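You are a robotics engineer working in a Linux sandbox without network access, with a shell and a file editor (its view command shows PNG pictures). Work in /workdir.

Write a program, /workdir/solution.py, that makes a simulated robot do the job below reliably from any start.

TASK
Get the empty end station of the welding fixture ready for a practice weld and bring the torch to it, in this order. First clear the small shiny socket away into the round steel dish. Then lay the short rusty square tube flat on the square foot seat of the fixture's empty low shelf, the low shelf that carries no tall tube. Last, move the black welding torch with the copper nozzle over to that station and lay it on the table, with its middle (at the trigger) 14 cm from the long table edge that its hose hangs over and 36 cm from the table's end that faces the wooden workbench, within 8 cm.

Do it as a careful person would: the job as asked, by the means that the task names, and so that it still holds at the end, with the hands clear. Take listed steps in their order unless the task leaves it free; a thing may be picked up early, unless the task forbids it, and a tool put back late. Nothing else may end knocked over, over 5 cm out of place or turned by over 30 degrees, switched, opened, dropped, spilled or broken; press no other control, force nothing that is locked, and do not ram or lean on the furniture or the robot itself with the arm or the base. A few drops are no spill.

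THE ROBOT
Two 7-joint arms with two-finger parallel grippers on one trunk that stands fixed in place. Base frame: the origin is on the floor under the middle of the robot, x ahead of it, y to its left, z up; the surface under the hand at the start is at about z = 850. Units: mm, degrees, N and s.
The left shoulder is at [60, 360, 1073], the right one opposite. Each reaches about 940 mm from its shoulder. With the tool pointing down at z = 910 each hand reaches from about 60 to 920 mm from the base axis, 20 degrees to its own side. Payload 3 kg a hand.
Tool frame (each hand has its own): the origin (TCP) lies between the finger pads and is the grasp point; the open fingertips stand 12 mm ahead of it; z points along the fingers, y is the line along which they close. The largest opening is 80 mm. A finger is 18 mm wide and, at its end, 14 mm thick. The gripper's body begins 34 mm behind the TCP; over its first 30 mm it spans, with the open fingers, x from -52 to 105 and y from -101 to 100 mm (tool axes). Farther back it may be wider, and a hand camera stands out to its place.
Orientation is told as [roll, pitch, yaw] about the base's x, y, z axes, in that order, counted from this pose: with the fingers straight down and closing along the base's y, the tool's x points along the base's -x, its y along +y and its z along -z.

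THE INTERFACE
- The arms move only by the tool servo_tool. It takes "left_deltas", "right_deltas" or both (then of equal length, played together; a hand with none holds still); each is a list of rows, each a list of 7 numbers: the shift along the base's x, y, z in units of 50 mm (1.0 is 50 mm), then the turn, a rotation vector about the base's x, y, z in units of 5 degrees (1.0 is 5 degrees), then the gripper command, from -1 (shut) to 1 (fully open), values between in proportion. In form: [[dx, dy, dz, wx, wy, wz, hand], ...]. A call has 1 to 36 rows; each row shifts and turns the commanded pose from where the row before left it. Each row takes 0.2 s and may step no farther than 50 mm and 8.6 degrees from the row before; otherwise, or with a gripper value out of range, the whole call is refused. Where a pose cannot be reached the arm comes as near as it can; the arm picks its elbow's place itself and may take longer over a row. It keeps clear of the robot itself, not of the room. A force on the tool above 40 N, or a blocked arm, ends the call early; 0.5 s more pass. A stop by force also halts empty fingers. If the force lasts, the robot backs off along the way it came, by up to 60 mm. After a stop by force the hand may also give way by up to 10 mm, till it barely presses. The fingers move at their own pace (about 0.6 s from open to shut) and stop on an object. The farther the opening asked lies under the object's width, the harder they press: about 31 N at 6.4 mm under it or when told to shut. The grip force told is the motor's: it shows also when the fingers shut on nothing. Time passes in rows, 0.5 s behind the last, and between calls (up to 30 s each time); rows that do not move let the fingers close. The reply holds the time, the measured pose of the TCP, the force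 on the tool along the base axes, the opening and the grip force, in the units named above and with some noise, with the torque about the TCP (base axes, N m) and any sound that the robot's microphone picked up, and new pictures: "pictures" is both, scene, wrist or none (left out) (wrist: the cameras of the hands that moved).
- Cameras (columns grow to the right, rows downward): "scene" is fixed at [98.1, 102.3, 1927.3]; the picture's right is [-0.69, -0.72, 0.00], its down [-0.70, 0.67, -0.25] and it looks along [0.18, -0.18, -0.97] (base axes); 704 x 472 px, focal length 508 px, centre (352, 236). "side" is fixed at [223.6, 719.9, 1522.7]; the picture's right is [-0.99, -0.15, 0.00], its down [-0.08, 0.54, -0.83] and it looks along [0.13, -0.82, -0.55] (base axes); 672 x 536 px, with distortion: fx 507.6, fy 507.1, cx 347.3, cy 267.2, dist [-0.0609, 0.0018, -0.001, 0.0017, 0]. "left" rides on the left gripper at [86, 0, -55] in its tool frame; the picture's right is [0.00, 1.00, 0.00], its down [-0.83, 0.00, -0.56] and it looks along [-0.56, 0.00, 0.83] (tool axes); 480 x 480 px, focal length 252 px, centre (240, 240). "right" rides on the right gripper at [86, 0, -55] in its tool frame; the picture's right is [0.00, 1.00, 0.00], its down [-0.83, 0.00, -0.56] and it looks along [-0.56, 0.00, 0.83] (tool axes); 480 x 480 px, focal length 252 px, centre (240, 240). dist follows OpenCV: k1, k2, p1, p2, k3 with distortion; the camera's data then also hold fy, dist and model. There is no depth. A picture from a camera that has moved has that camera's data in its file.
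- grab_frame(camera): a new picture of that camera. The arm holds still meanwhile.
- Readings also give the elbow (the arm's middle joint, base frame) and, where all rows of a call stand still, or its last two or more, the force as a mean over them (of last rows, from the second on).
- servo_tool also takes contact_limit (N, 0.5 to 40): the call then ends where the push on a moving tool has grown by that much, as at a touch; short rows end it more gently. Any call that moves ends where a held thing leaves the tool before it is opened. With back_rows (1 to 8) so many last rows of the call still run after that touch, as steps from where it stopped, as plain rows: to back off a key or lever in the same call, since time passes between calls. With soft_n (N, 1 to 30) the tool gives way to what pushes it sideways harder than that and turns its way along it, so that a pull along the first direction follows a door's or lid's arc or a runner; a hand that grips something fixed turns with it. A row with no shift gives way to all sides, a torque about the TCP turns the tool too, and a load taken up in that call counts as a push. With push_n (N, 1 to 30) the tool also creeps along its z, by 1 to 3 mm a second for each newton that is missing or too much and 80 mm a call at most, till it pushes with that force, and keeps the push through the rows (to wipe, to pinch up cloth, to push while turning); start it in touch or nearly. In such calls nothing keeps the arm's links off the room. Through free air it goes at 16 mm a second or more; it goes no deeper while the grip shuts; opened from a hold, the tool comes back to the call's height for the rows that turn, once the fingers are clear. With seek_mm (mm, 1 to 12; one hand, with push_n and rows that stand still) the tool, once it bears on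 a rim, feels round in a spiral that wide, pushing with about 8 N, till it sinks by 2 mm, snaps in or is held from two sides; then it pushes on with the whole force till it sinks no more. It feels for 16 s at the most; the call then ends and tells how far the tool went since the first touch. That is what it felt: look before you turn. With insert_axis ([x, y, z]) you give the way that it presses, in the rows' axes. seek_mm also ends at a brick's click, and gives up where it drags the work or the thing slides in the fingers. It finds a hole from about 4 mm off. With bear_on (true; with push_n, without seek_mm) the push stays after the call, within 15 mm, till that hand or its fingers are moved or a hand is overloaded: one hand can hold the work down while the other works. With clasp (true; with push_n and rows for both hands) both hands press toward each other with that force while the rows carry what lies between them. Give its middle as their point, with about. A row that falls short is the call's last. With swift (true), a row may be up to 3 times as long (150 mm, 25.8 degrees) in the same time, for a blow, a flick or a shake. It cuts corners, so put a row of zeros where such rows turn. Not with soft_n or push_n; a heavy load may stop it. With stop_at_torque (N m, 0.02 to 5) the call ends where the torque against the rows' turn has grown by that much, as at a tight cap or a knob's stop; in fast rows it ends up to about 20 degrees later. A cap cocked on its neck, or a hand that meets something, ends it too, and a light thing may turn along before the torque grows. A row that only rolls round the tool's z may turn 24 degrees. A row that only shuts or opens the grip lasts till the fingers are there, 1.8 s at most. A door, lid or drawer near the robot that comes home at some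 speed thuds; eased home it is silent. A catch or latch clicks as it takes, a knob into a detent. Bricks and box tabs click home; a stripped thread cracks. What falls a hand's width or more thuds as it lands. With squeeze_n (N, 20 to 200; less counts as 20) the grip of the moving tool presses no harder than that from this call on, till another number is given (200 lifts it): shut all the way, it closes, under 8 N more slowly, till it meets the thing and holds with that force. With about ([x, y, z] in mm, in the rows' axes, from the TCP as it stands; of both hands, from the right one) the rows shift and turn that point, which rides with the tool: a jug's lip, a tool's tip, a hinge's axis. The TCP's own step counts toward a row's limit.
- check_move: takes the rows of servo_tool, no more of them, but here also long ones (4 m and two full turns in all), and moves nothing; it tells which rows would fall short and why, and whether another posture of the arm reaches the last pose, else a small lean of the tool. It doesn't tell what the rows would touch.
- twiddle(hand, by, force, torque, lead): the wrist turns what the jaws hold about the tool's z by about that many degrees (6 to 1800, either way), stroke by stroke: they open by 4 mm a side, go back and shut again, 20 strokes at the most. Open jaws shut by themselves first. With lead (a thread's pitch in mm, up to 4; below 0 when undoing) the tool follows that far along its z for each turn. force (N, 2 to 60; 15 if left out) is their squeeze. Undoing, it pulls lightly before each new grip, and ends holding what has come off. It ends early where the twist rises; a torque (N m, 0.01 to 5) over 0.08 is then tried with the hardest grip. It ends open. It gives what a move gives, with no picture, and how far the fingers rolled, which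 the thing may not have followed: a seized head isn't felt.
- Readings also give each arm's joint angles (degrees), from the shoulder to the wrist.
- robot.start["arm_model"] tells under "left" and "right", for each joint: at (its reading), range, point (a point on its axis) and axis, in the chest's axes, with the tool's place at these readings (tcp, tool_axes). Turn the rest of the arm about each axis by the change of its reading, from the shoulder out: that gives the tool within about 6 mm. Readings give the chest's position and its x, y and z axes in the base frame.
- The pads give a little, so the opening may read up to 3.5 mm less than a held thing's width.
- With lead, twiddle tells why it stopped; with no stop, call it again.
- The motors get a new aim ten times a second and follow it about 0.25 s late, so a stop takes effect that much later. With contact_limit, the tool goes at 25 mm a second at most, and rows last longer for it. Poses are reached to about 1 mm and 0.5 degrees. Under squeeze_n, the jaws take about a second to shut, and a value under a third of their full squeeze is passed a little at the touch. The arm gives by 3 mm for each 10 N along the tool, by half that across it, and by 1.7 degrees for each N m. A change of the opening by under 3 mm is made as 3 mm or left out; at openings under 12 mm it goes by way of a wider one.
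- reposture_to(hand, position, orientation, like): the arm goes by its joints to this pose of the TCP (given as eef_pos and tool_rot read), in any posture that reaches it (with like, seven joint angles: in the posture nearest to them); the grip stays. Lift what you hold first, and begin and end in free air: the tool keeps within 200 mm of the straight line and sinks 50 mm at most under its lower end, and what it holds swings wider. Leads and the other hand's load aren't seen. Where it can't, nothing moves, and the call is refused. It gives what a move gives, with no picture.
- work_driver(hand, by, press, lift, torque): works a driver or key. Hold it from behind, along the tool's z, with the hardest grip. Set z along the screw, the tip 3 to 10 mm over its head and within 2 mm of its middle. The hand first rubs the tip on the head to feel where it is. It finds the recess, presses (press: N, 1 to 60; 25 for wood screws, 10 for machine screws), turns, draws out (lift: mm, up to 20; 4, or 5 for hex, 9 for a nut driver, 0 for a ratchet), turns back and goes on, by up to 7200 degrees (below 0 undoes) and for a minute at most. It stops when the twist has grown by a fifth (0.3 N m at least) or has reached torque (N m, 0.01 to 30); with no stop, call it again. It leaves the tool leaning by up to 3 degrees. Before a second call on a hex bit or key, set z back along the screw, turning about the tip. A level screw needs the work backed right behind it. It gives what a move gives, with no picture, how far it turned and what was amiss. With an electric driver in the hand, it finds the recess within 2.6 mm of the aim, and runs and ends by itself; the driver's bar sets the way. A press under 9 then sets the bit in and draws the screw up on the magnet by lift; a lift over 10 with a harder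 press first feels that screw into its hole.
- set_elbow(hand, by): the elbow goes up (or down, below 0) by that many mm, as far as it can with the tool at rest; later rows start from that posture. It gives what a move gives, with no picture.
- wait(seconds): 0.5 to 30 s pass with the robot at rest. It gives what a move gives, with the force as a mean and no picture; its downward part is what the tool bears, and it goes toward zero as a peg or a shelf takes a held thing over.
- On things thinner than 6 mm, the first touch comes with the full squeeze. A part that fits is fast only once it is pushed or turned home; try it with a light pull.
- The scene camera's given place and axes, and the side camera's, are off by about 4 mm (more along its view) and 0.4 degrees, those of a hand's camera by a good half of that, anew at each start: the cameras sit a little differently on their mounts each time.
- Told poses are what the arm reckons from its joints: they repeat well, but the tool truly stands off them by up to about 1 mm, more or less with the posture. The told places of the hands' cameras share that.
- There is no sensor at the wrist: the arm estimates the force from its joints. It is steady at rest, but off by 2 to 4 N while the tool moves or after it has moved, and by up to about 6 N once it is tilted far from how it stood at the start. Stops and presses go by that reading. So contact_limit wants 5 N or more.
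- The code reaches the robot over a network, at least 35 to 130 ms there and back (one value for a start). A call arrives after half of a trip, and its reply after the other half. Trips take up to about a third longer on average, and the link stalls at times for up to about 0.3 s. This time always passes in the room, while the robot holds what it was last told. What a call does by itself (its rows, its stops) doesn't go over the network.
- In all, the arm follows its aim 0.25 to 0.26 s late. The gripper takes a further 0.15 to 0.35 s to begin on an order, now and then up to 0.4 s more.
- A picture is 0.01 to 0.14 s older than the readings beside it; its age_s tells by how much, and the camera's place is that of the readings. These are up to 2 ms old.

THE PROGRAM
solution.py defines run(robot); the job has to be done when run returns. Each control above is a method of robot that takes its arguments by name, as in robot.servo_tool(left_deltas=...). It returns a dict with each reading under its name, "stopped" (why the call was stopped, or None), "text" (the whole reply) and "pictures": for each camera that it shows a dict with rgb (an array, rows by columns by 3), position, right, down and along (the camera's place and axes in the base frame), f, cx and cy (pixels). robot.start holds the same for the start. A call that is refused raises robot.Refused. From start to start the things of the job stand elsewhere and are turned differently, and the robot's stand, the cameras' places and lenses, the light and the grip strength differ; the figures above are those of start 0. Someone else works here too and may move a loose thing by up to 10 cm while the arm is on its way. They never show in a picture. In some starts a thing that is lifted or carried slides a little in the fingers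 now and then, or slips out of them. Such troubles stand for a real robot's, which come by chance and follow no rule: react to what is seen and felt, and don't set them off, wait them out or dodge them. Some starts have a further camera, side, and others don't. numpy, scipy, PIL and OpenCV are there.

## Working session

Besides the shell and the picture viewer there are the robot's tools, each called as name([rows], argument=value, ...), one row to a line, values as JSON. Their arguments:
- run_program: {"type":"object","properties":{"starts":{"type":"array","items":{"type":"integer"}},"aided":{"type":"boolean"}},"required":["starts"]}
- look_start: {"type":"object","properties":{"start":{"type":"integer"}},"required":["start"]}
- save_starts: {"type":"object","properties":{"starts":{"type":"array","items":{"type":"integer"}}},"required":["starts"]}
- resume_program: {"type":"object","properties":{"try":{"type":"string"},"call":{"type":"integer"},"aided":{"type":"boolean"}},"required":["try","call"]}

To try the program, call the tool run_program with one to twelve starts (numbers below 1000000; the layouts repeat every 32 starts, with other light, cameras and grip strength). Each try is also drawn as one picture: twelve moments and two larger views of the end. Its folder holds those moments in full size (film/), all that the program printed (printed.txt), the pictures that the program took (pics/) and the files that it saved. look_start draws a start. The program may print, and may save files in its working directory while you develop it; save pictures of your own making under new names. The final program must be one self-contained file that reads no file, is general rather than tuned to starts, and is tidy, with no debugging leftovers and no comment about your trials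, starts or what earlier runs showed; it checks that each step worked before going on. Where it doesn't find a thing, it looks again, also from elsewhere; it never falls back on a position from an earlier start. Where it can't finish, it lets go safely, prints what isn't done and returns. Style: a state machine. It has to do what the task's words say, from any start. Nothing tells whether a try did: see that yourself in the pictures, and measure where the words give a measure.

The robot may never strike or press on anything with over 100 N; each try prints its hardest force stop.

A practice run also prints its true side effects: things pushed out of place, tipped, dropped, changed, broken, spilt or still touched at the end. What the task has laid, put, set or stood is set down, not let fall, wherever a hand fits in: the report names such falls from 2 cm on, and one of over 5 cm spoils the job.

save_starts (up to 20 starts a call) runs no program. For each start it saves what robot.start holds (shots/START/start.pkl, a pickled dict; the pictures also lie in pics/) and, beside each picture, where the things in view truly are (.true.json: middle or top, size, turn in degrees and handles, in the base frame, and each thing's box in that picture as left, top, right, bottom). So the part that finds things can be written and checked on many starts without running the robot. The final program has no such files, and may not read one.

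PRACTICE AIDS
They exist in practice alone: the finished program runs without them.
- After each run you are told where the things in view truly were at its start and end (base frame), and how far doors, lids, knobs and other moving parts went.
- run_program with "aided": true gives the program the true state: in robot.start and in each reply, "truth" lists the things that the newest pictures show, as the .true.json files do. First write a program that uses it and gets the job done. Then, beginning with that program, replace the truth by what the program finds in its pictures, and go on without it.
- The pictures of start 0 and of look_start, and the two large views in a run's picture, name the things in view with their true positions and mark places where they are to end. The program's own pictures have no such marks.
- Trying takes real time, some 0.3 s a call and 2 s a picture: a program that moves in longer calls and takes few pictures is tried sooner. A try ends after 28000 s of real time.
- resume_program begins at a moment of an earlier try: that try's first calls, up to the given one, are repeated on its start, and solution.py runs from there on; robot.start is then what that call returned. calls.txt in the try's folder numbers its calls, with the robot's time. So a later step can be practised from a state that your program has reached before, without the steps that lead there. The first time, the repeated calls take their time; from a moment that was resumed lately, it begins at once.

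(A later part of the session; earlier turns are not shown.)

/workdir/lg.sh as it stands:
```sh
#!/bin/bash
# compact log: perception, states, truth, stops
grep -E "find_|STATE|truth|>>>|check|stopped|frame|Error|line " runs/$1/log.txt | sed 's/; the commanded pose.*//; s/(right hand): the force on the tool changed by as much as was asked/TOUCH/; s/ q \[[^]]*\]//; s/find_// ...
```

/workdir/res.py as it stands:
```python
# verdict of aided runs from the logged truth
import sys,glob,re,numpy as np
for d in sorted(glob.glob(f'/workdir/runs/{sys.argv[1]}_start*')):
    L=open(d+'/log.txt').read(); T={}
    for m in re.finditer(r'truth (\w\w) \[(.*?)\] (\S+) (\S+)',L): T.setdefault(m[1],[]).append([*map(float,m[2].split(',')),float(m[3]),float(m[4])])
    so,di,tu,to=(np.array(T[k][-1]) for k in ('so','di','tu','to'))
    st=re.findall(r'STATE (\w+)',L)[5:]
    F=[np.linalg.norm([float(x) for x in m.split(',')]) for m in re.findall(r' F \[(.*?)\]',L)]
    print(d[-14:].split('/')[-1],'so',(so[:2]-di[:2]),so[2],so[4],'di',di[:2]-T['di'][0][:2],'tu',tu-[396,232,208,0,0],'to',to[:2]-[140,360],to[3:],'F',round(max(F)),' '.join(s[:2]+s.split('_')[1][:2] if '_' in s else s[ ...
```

run_program(starts=[95,88,73,83,84,79], aided=true)

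```text
start 95: the program ran to its end; ended at 313 s after 169 calls; force stops 0; side effects: none; picture: runs/011_start95/film.png
truly, at the start (base frame, mm): socket middle [492.0, -17.0, 864.0], turned -1.0 degrees; steel parts dish middle [375.0, -200.0, 871.0], turned -10.0 degrees; rusty tube end middle [378.0, -67.0, 863.0], turned 39.0 degrees; left foot seat top [646.0, -118.0, 1045.0], turned 90.0 degrees; welding torch middle [350.0, 130.0, 868.0], turned 77.0 degrees; welding table rear corner top [385.0, -140.0, 850.0], turned 90.0 degrees; left push clamp plunger middle [639.0, -170.0, 1336.0], slid to 12.1 (shut -1.0, open 14.0); left clamp lever middle [671.0, -296.0, 1381.0], turned to -0.0 degrees (shut 0.0, open 58.0); middle clamp bar middle [686.0, 162.0, 1182.0], turned to 0.0 degrees (shut -1.0, open 82.0); left push clamp lever middle [679.0, -186.0, 1336.0], turned to 98.0 degrees (shut 0.0, open 98.0); left clamp bar middle [687.0, -162.0, 1381.0], turned to 0.0 degrees (shut -1.0, open 82.0); mitred upright middle [646.0, 419.0, 1299.0], turned -90.0 degrees; welding fixture middle [663.0, 152.0, 1156.0], turned 90.0 degrees; middle clamp lever middle [822.0, 162.0, 1168.0], turned to -0.0 degrees (shut 0.0, open 58.0); foot plate middle [641.0, 426.0, 1048.0], turned 90.0 degrees
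truly, at the end (base frame, mm): socket middle [346.0, -197.0, 873.0], turned 109.0 degrees; steel parts dish middle [375.0, -200.0, 871.0], turned -10.0 degrees; rusty tube end middle [646.0, -117.0, 1058.0], turned 180.0 degrees; left foot seat top [646.0, -118.0, 1045.0], turned 90.0 degrees; welding torch middle [390.0, 6.0, 868.0], turned 74.0 degrees; welding table rear corner top [385.0, -140.0, 850.0], turned 90.0 degrees; torch trigger middle [363.0, 31.0, 868.0], slid to -0.0 (shut 0.0, open 5.0); gas nozzle middle [517.0, -124.0, 868.0], turned 74.0 degrees; knurled table bolt middle [625.0, -25.0, 862.0], turned 90.0 degrees; left push clamp plunger middle [639.0, -170.0, 1336.0], slid to 12.1 (shut -1.0, open 14.0); welding fixture middle [663.0, 152.0, 1156.0], turned 90.0 degrees; mitred upright middle [646.0, 419.0, 1299.0], turned -90.0 degrees; left push clamp lever middle [679.0, -186.0, 1336.0], turned to 98.0 degrees (shut 0.0, open 98.0); middle clamp bar middle [686.0, 162.0, 1182.0], turned to -0.0 degrees (shut -1.0, open 82.0); left clamp bar middle [687.0, -162.0, 1381.0], turned to -0.0 degrees (shut -1.0, open 82.0); knurled table bolt middle [725.0, -75.0, 862.0], turned 90.0 degrees
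truly, parts that move: left push clamp plunger slides from -1 (shut) to 14 (open) mm: 12.1 at the start, 12.1 to 12.1 on the way, 12.1 at the end; left clamp lever turns from 0 (shut) to 58 (open) degrees: -0 at the start, -0 to -0 on the way, 0 at the end; middle clamp bar turns from -1 (shut) to 82 (open) degrees: 0 at the start, 0 to 0 on the way, -0 at the end; left push clamp lever turns from 0 (shut) to 98 (open) degrees: 98 at the start, 98 to 98 on the way, 98 at the end; left clamp bar turns from -1 (shut) to 82 (open) degrees: 0 at the start, 0 to 0 on the way, -0 at the end; middle clamp lever turns from 0 (shut) to 58 (open) degrees: -0 at the start, -0 to -0 on the way, -0 at the end; torch trigger slides from 0 (shut) to 5 (open) mm: -0 at the start, -0 to -0 on the way, -0 at the end
place_socket: the move was stopped (stopped in row 11 (right hand): the held thing left the tool; the commanded pose is now the measured one)
Done.

start 88: the program ran to its end; ended at 290 s after 166 calls; force stops 0; side effects: none; picture: runs/011_start88/film.png
truly, at the start (base frame, mm): socket middle [388.0, -131.0, 864.0], turned -171.0 degrees; steel parts dish middle [394.0, -433.0, 871.0], turned -174.0 degrees; rusty tube end middle [273.0, -212.0, 863.0], turned -61.0 degrees; left foot seat top [646.0, -268.0, 1045.0], turned 90.0 degrees; welding torch middle [349.0, -20.0, 868.0], turned 77.0 degrees; welding table rear corner top [385.0, -290.0, 850.0], turned 90.0 degrees; left clamp lever middle [672.0, -446.0, 1381.0], turned to -0.0 degrees (shut 0.0, open 58.0); middle clamp bar middle [686.0, 12.0, 1182.0], turned to 0.0 degrees (shut -1.0, open 82.0); left push clamp lever middle [679.0, -336.0, 1336.0], turned to 98.0 degrees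 (shut 0.0, open 98.0); left clamp bar middle [687.0, -312.0, 1381.0], turned to 0.0 degrees (shut -1.0, open 82.0); welding fixture middle [663.0, 2.0, 1156.0], turned 90.0 degrees; mitred upright middle [646.0, 269.0, 1299.0], turned -90.0 degrees; middle clamp lever middle [822.0, 12.0, 1168.0], turned to -0.0 degrees (shut 0.0, open 58.0); right push clamp plunger middle [639.0, 306.0, 1335.0], slid to 0.0 (shut -1.0, open 14.0); right clamp bar middle [687.0, 310.0, 1387.0], turned to 0.0 degrees (shut -1.0, open 82.0); gas nozzle middle [484.0, -142.0, 872.0], turned 77.0 degrees
truly, at the end (base frame, mm): socket middle [395.0, -430.0, 878.0], turned -179.0 degrees; steel parts dish middle [394.0, -433.0, 871.0], turned -174.0 degrees; rusty tube end middle [649.0, -267.0, 1058.0], turned 0.0 degrees; left foot seat top [646.0, -268.0, 1045.0], turned 90.0 degrees; welding torch middle [403.0, -139.0, 868.0], turned 73.0 degrees; welding table rear corner top [385.0, -290.0, 850.0], turned 90.0 degrees; torch trigger middle [376.0, -113.0, 868.0], slid to -0.0 (shut 0.0, open 5.0); gas nozzle middle [527.0, -271.0, 868.0], turned 73.0 degrees; knurled table bolt middle [625.0, -175.0, 862.0], turned 90.0 degrees; welding fixture middle [663.0, 2.0, 1156.0], turned 90.0 degrees; left push clamp lever middle [679.0, -336.0, 1336.0], turned to 98.0 degrees (shut 0.0, open 98.0); middle clamp bar middle [686.0, 12.0, 1182.0], turned to -0.0 degrees (shut -1.0, open 82.0); left clamp bar middle [687.0, -312.0, 1381.0], turned to -0.0 degrees (shut -1.0, open 82.0); knurled table bolt middle [725.0, -225.0, 862.0], turned 90.0 degrees; right push clamp plunger middle [639.0, 306.0, 1335.0], slid to -0.0 (shut -1.0, open 14.0)
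truly, parts that move: left clamp lever turns from 0 (shut) to 58 (open) degrees: -0 at the start, -0 to -0 on the way, 0 at the end; middle clamp bar turns from -1 (shut) to 82 (open) degrees: 0 at the start, 0 to 0 on the way, -0 at the end; left push clamp lever turns from 0 (shut) to 98 (open) degrees: 98 at the start, 98 to 98 on the way, 98 at the end; left clamp bar turns from -1 (shut) to 82 (open) degrees: 0 at the start, 0 to 0 on the way, -0 at the end; middle clamp lever turns from 0 (shut) to 58 (open) degrees: -0 at the start, -0 to -0 on the way, -0 at the end; right push clamp plunger slides from -1 (shut) to 14 (open) mm: 0 at the start, 0 to 0 on the way, -0 at the end; right clamp bar turns from -1 (shut) to 82 (open) degrees: 0 at the start, 0 to 0 on the way, 0 at the end; torch trigger slides from 0 (shut) to 5 (open) mm: -0 at the start, -0 to -0 on the way, -0 at the end
Done.

start 73: the program ran to its end; ended at 342 s after 203 calls; force stops 0; side effects: none; picture: runs/011_start73/film.png
truly, at the start (base frame, mm): socket middle [361.0, -159.0, 864.0], turned 27.0 degrees; steel parts dish middle [429.0, -436.0, 871.0], turned -86.0 degrees; rusty tube end middle [425.0, -271.0, 863.0], turned -150.0 degrees; left foot seat top [646.0, -268.0, 1045.0], turned 90.0 degrees; welding torch middle [349.0, -21.0, 868.0], turned 77.0 degrees; welding table rear corner top [385.0, -290.0, 850.0], turned 90.0 degrees; left push clamp plunger middle [639.0, -320.0, 1336.0], slid to 12.1 (shut -1.0, open 14.0); left clamp lever middle [672.0, -446.0, 1381.0], turned to -0.0 degrees (shut 0.0, open 58.0); left push clamp lever middle [679.0, -336.0, 1336.0], turned to 98.0 degrees (shut 0.0, open 98.0); left clamp bar middle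 [687.0, -312.0, 1381.0], turned to 0.0 degrees (shut -1.0, open 82.0); middle clamp bar middle [686.0, 12.0, 1182.0], turned to 0.0 degrees (shut -1.0, open 82.0); welding fixture middle [663.0, 2.0, 1156.0], turned 90.0 degrees; mitred upright middle [646.0, 269.0, 1299.0], turned -90.0 degrees; middle clamp lever middle [822.0, 12.0, 1168.0], turned to -0.0 degrees (shut 0.0, open 58.0)
truly, at the end (base frame, mm): socket middle [429.0, -436.0, 878.0], turned 40.0 degrees; steel parts dish middle [429.0, -436.0, 871.0], turned -86.0 degrees; rusty tube end middle [647.0, -267.0, 1058.0], turned 0.0 degrees; left foot seat top [646.0, -268.0, 1045.0], turned 90.0 degrees; welding torch middle [391.0, -145.0, 868.0], turned 74.0 degrees; welding table rear corner top [385.0, -290.0, 850.0], turned 90.0 degrees; torch trigger middle [363.0, -120.0, 868.0], slid to -0.0 (shut 0.0, open 5.0); gas nozzle middle [517.0, -275.0, 868.0], turned 74.0 degrees; knurled table bolt middle [625.0, -175.0, 862.0], turned 90.0 degrees; left push clamp plunger middle [639.0, -320.0, 1336.0], slid to 12.1 (shut -1.0, open 14.0); welding fixture middle [663.0, 2.0, 1156.0], turned 90.0 degrees; left push clamp lever middle [679.0, -336.0, 1336.0], turned to 98.0 degrees (shut 0.0, open 98.0); middle clamp bar middle [686.0, 12.0, 1182.0], turned to -0.0 degrees (shut -1.0, open 82.0); left clamp bar middle [687.0, -312.0, 1381.0], turned to -0.0 degrees (shut -1.0, open 82.0); knurled table bolt middle [725.0, -225.0, 862.0], turned 90.0 degrees; crossbar middle [416.0, 589.0, 863.0], turned 177.0 degrees
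truly, parts that move: left push clamp plunger slides from -1 (shut) to 14 (open) mm: 12.1 at the start, 12.1 to 12.1 on the way, 12.1 at the end; left clamp lever turns from 0 (shut) to 58 (open) degrees: -0 at the start, -0 to -0 on the way, 0 at the end; left push clamp lever turns from 0 (shut) to 98 (open) degrees: 98 at the start, 98 to 98 on the way, 98 at the end; left clamp bar turns from -1 (shut) to 82 (open) degrees: 0 at the start, 0 to 0 on the way, -0 at the end; middle clamp bar turns from -1 (shut) to 82 (open) degrees: 0 at the start, 0 to 0 on the way, -0 at the end; middle clamp lever turns from 0 (shut) to 58 (open) degrees: -0 at the start, -0 to -0 on the way, -0 at the end; torch trigger slides from 0 (shut) to 5 (open) mm: -0 at the start, -0 to -0 on the way, -0 at the end
Done.

start 83: the program ran to its end; ended at 439 s after 267 calls; force stops 0; side effects: none; picture: runs/011_start83/film.png
truly, at the start (base frame, mm): socket middle [407.0, -91.0, 864.0], turned -60.0 degrees; steel parts dish middle [420.0, -322.0, 871.0], turned 6.0 degrees; rusty tube end middle [381.0, -190.0, 863.0], turned -166.0 degrees; left foot seat top [646.0, -218.0, 1045.0], turned 90.0 degrees; welding torch middle [353.0, 34.0, 868.0], turned 79.0 degrees; welding table rear corner top [385.0, -240.0, 850.0], turned 90.0 degrees; middle clamp bar middle [686.0, 62.0, 1182.0], turned to 0.0 degrees (shut -1.0, open 82.0); mitred upright middle [646.0, 319.0, 1299.0], turned -90.0 degrees; welding fixture middle [663.0, 52.0, 1156.0], turned 90.0 degrees; middle clamp lever middle [822.0, 62.0, 1168.0], turned to -0.0 degrees (shut 0.0, open 58.0); foot plate middle [641.0, 326.0, 1048.0], turned 90.0 degrees; knurled table bolt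 middle [625.0, 175.0, 862.0], turned 90.0 degrees; gas nozzle middle [491.0, -83.0, 872.0], turned 79.0 degrees
truly, at the end (base frame, mm): socket middle [418.0, -321.0, 878.0], turned -72.0 degrees; steel parts dish middle [420.0, -322.0, 871.0], turned 6.0 degrees; rusty tube end middle [647.0, -217.0, 1058.0], turned -1.0 degrees; left foot seat top [646.0, -218.0, 1045.0], turned 90.0 degrees; welding torch middle [391.0, -94.0, 868.0], turned 74.0 degrees; welding table rear corner top [385.0, -240.0, 850.0], turned 90.0 degrees; torch trigger middle [363.0, -69.0, 868.0], slid to -0.0 (shut 0.0, open 5.0); gas nozzle middle [518.0, -223.0, 868.0], turned 74.0 degrees; knurled table bolt middle [625.0, -125.0, 862.0], turned 90.0 degrees; welding fixture middle [663.0, 52.0, 1156.0], turned 90.0 degrees; middle clamp bar middle [686.0, 62.0, 1182.0], turned to -0.0 degrees (shut -1.0, open 82.0); knurled table bolt middle [725.0, -175.0, 862.0], turned 90.0 degrees; mitred upright middle [646.0, 319.0, 1299.0], turned -90.0 degrees
truly, parts that move: middle clamp bar turns from -1 (shut) to 82 (open) degrees: 0 at the start, 0 to 0 on the way, -0 at the end; middle clamp lever turns from 0 (shut) to 58 (open) degrees: -0 at the start, -0 to -0 on the way, -0 at the end; torch trigger slides from 0 (shut) to 5 (open) mm: -0 at the start, -0 to -0 on the way, -0 at the end
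pick_tube: the tube is no longer where it was
place_tube: the move was stopped (stopped in row 5 (right hand): the held thing left the tool; the commanded pose is now the measured one)
Done.

start 84: the program ran to its end; ended at 343 s after 203 calls; force stops 0; side effects: none; picture: runs/011_start84/film.png
truly, at the start (base frame, mm): socket middle [308.0, -235.0, 864.0], turned -158.0 degrees; steel parts dish middle [391.0, -379.0, 871.0], turned -120.0 degrees; rusty tube end middle [451.0, -127.0, 863.0], turned 140.0 degrees; left foot seat top [646.0, -218.0, 1045.0], turned 90.0 degrees; welding torch middle [355.0, 39.0, 868.0], turned 82.0 degrees; welding table rear corner top [385.0, -240.0, 850.0], turned 90.0 degrees; middle clamp bar middle [686.0, 62.0, 1182.0], turned to 0.0 degrees (shut -1.0, open 82.0); left push clamp plunger middle [639.0, -270.0, 1336.0], slid to 12.1 (shut -1.0, open 14.0); welding fixture middle [663.0, 52.0, 1156.0], turned 90.0 degrees; left push clamp lever middle [679.0, -286.0, 1336.0], turned to 98.0 degrees (shut 0.0, open 98.0); middle clamp lever middle [822.0, 62.0, 1168.0], turned to -0.0 degrees (shut 0.0, open 58.0); left clamp bar middle [687.0, -262.0, 1381.0], turned to 0.0 degrees (shut -1.0, open 82.0); mitred upright middle [646.0, 319.0, 1299.0], turned -90.0 degrees; foot plate middle [641.0, 326.0, 1048.0], turned 90.0 degrees; gas nozzle middle [500.0, -70.0, 872.0], turned 82.0 degrees; knurled table bolt middle [625.0, 175.0, 862.0], turned 90.0 degrees
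truly, at the end (base frame, mm): socket middle [390.0, -378.0, 878.0], turned -173.0 degrees; steel parts dish middle [391.0, -379.0, 871.0], turned -120.0 degrees; rusty tube end middle [648.0, -217.0, 1058.0], turned 180.0 degrees; left foot seat top [646.0, -218.0, 1045.0], turned 90.0 degrees; welding torch middle [403.0, -89.0, 868.0], turned 73.0 degrees; welding table rear corner top [385.0, -240.0, 850.0], turned 90.0 degrees; torch trigger middle [376.0, -63.0, 868.0], slid to -0.0 (shut 0.0, open 5.0); gas nozzle middle [528.0, -221.0, 868.0], turned 73.0 degrees; knurled table bolt middle [625.0, -125.0, 862.0], turned 90.0 degrees; left push clamp plunger middle [639.0, -270.0, 1336.0], slid to 12.1 (shut -1.0, open 14.0); welding fixture middle [663.0, 52.0, 1156.0], turned 90.0 degrees; left push clamp lever middle [679.0, -286.0, 1336.0], turned to 98.0 degrees (shut 0.0, open 98.0); middle clamp bar middle [686.0, 62.0, 1182.0], turned to -0.0 degrees (shut -1.0, open 82.0); left clamp bar middle [687.0, -262.0, 1381.0], turned to -0.0 degrees (shut -1.0, open 82.0); knurled table bolt middle [725.0, -175.0, 862.0], turned 90.0 degrees; mitred upright middle [646.0, 319.0, 1299.0], turned -90.0 degrees
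truly, parts that move: middle clamp bar turns from -1 (shut) to 82 (open) degrees: 0 at the start, 0 to 0 on the way, -0 at the end; left push clamp plunger slides from -1 (shut) to 14 (open) mm: 12.1 at the start, 12.1 to 12.1 on the way, 12.1 at the end; left push clamp lever turns from 0 (shut) to 98 (open) degrees: 98 at the start, 98 to 98 on the way, 98 at the end; middle clamp lever turns from 0 (shut) to 58 (open) degrees: -0 at the start, -0 to -0 on the way, -0 at the end; left clamp bar turns from -1 (shut) to 82 (open) degrees: 0 at the start, 0 to 0 on the way, -0 at the end; torch trigger slides from 0 (shut) to 5 (open) mm: -0 at the start, -0 to -0 on the way, -0 at the end
Done.

start 79: the program ran to its end; ended at 295 s after 171 calls; force stops 0; side effects: none; picture: runs/011_start79/film.png
truly, at the start (base frame, mm): socket middle [410.0, -15.0, 864.0], turned -106.0 degrees; steel parts dish middle [445.0, -229.0, 871.0], turned -80.0 degrees; rusty tube end middle [473.0, -18.0, 863.0], turned -104.0 degrees; left foot seat top [696.0, -68.0, 1045.0], turned 90.0 degrees; welding torch middle [413.0, 204.0, 868.0], turned 90.0 degrees; welding table rear corner top [435.0, -90.0, 850.0], turned 90.0 degrees; left clamp lever middle [721.0, -247.0, 1381.0], turned to -0.0 degrees (shut 0.0, open 58.0); left push clamp lever middle [729.0, -136.0, 1336.0], turned to 98.0 degrees (shut 0.0, open 98.0); middle clamp bar middle [736.0, 212.0, 1182.0], turned to 0.0 degrees (shut -1.0, open 82.0); left clamp bar middle [737.0, -112.0, 1381.0], turned to 0.0 degrees (shut -1.0, open 82.0); mitred upright middle [696.0, 469.0, 1299.0], turned -90.0 degrees; welding fixture middle [713.0, 202.0, 1156.0], turned 90.0 degrees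; middle clamp lever middle [872.0, 212.0, 1168.0], turned to -0.0 degrees (shut 0.0, open 58.0); foot plate middle [691.0, 476.0, 1048.0], turned 90.0 degrees
truly, at the end (base frame, mm): socket middle [445.0, -229.0, 878.0], turned -110.0 degrees; steel parts dish middle [445.0, -229.0, 871.0], turned -80.0 degrees; rusty tube end middle [697.0, -67.0, 1058.0], turned -180.0 degrees; left foot seat top [696.0, -68.0, 1045.0], turned 90.0 degrees; welding torch middle [451.0, 64.0, 868.0], turned 72.0 degrees; welding table rear corner top [435.0, -90.0, 850.0], turned 90.0 degrees; torch trigger middle [424.0, 90.0, 868.0], slid to -0.0 (shut 0.0, open 5.0); gas nozzle middle [574.0, -69.0, 868.0], turned 72.0 degrees; knurled table bolt middle [675.0, 25.0, 862.0], turned 90.0 degrees; welding fixture middle [713.0, 202.0, 1156.0], turned 90.0 degrees; left push clamp lever middle [729.0, -136.0, 1336.0], turned to 98.0 degrees (shut 0.0, open 98.0); middle clamp bar middle [736.0, 212.0, 1182.0], turned to -0.0 degrees (shut -1.0, open 82.0); mitred upright middle [696.0, 469.0, 1299.0], turned -90.0 degrees; left clamp bar middle [737.0, -112.0, 1381.0], turned to -0.0 degrees (shut -1.0, open 82.0); knurled table bolt middle [775.0, -25.0, 862.0], turned 90.0 degrees; left clamp lever middle [721.0, -247.0, 1381.0], turned to 0.0 degrees (shut 0.0, open 58.0)
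truly, parts that move: left clamp lever turns from 0 (shut) to 58 (open) degrees: -0 at the start, -0 to -0 on the way, 0 at the end; left push clamp lever turns from 0 (shut) to 98 (open) degrees: 98 at the start, 98 to 98 on the way, 98 at the end; middle clamp bar turns from -1 (shut) to 82 (open) degrees: 0 at the start, 0 to 0 on the way, -0 at the end; left clamp bar turns from -1 (shut) to 82 (open) degrees: 0 at the start, 0 to 0 on the way, -0 at the end; middle clamp lever turns from 0 (shut) to 58 (open) degrees: -0 at the start, -0 to -0 on the way, -0 at the end; torch trigger slides from 0 (shut) to 5 (open) mm: -0 at the start, -0 to -0 on the way, -0 at the end
Done.
```

```bash
cd /workdir && python res.py 011; ./lg.sh 011_start95 200 | sed -n '/STATE pick_socket/,/STATE pick_tube/p' | grep -E "socket|so |>>>|stopped"; echo ====;  ./lg.sh 011_start83 170 | sed -n '/STATE pick_tube/,/STATE pick_torch/p' | grep -E "tube|tu |>>>|stopped"
```

```text
011_start73 so [0. 0.] 28.0 0.0 di [0. 0.] tu [1. 1. 0. 0. 0.] to [ 1. -5.] [74. 90.] F 10 piso plso sur pitu pltu shtu sur pitu pltu sur pito plto sur fin
011_start79 so [0. 0.] 28.0 0.0 di [0. 0.] tu [   1.    1.    0. -180.    0.] to [11.  4.] [72. 90.] F 9 piso plso sur pitu pltu sur pito plto sur fin
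011_start83 so [-2.  1.] 28.0 0.0 di [0. 0.] tu [ 1.  0.  0. -1. 90.] to [ 1. -4.] [74. 90.] F 11 piso plso sur pitu pltu shtu sur pitu rec sur pitu pltu rec sur pitu pltu sur pito plto sur fin
011_start84 so [-1.  1.] 28.0 1.0 di [0. 0.] tu [   2.    1.    0. -180.    1.] to [13.  1.] [73. 90.] F 10 piso plso sur pitu pltu shtu sur pitu pltu sur pito plto sur fin
011_start88 so [1. 3.] 28.0 0.0 di [0. 0.] tu [3. 1. 0. 0. 0.] to [13.  1.] [73. 90.] F 11 piso plso sur pitu pltu sur pito plto sur fin
011_start95 so [-30.   4.] 23.0 93.0 di [0. 0.] tu [  1.   2.   0. 180.   0.] to [ 0. -5.] [74. 90.] F 11 piso plso rec sur pitu pltu sur pito plto sur fin
STATE pick_socket
 standing_socket 2 ([241.9, 331.7], 0.0, 0.0, '0.51')
 standing_socket 1 ([241.9, 331.6], 0.0, 0.0, '0.54')
 truth so [241.0, 332.0, 56.0] 0.0 0
STATE place_socket
 truth so [166.0, 333.0, 56.0] 1.0 0
 truth so [166.0, 332.0, 82.0] 1.0 0
 truth so [95.0, 154.0, 23.0] 109.0 93
 58 101.8 r [124.1, 151.0, 87.2] [0.0, 0.2, -90.4] w 0.0 F [0.7, 1.3, -0.2] stopped in row 11 (right hand): the held thing left the tool
>>> place_socket: the move was stopped (stopped in row 11 (right hand): the held thing left the tool
 standing_socket 6 ([88.4, 165.6], 0.0, 14.0, '0.09')
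 lying_socket 6 ([95.2, 152.1], 20.0, 14.0, '0.19')
====
STATE pick_tube
 tube 2 ([131.6, 261.1], 14.0, 0.0, '0.58')
 tube 1 ([132.2, 260.8], 12.0, 0.0, '0.48')
 truth tu [131.0, 261.0, 54.0] -166.0 0
STATE place_tube
STATE shift_tube
 truth tu [121.0, 260.0, 55.0] -90.0 0
 truth tu [120.0, 259.0, 38.0] -90.0 0
 truth tu [121.0, 260.0, 13.0] -90.0 0
 97 146.5 r [121.2, 260.4, 19.6] [0.1, 0.1, 90.0] w 25.1 F [0.5, -0.9, 1.4] stopped in row 8 TOUCH
 tube 6 ([121.3, 259.5], 88.0, 0.0, '0.45')
STATE pick_tube
 tube 2 ([120.6, 259.9], 90.0, 0.0, '0.50')
 truth tu [105.0, 341.0, 13.0] -91.0 0
 tube 1 ([102.4, 272.3], 86.0, 0.0, '0.22')
>>> pick_tube: the tube is no longer where it was
 tube 6 ([104.9, 341.8], 88.0, 0.0, '0.44')
STATE pick_tube
 tube 2 ([104.9, 340.8], 90.0, 0.0, '0.55')
 tube 1 ([105.7, 340.6], 90.0, 0.0, '0.57')
 truth tu [105.0, 342.0, 54.0] -90.0 0
STATE place_tube
 truth tu [167.0, 263.0, 55.0] -90.0 0
 truth tu [90.0, 263.0, 13.0] -73.0 90
 156 229.9 r [106.1, 263.4, 61.0] [0.1, 27.2, -89.9] w 0.0 F [1.2, -0.5, 0.1] stopped in row 5 (right hand): the held thing left the tool
>>> place_tube: the move was stopped (stopped in row 5 (right hand): the held thing left the tool
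 tube 6 ([89.6, 263.0], 108.0, 0.0, '0.46')
STATE pick_tube
 tube 2 ([88.2, 263.3], 108.0, 0.0, '0.48')
 tube 1 ([88.5, 263.3], 108.0, 0.0, '0.46')
 truth tu [88.0, 263.0, 55.0] -72.0 90
STATE place_tube
 truth tu [166.0, 262.0, 55.0] -72.0 90
 truth tu [166.0, 262.0, 244.0] 0.0 90
 truth tu [396.0, 234.0, 244.0] 0.0 90
 truth tu [397.0, 233.0, 234.0] 0.0 90
 truth tu [397.0, 232.0, 208.0] -1.0 90
 196 313.1 r [396.5, 232.3, 213.9] [0.2, 27.2, 179.6] w 25.2 F [1.1, -0.7, 1.6] stopped in row 8 TOUCH
 tube 6 ([312.6, 59.6], 88.0, 0.0, '0.19')
 tube 2 ([397.2, 232.7], 0.0, 195.0, '0.43')
```

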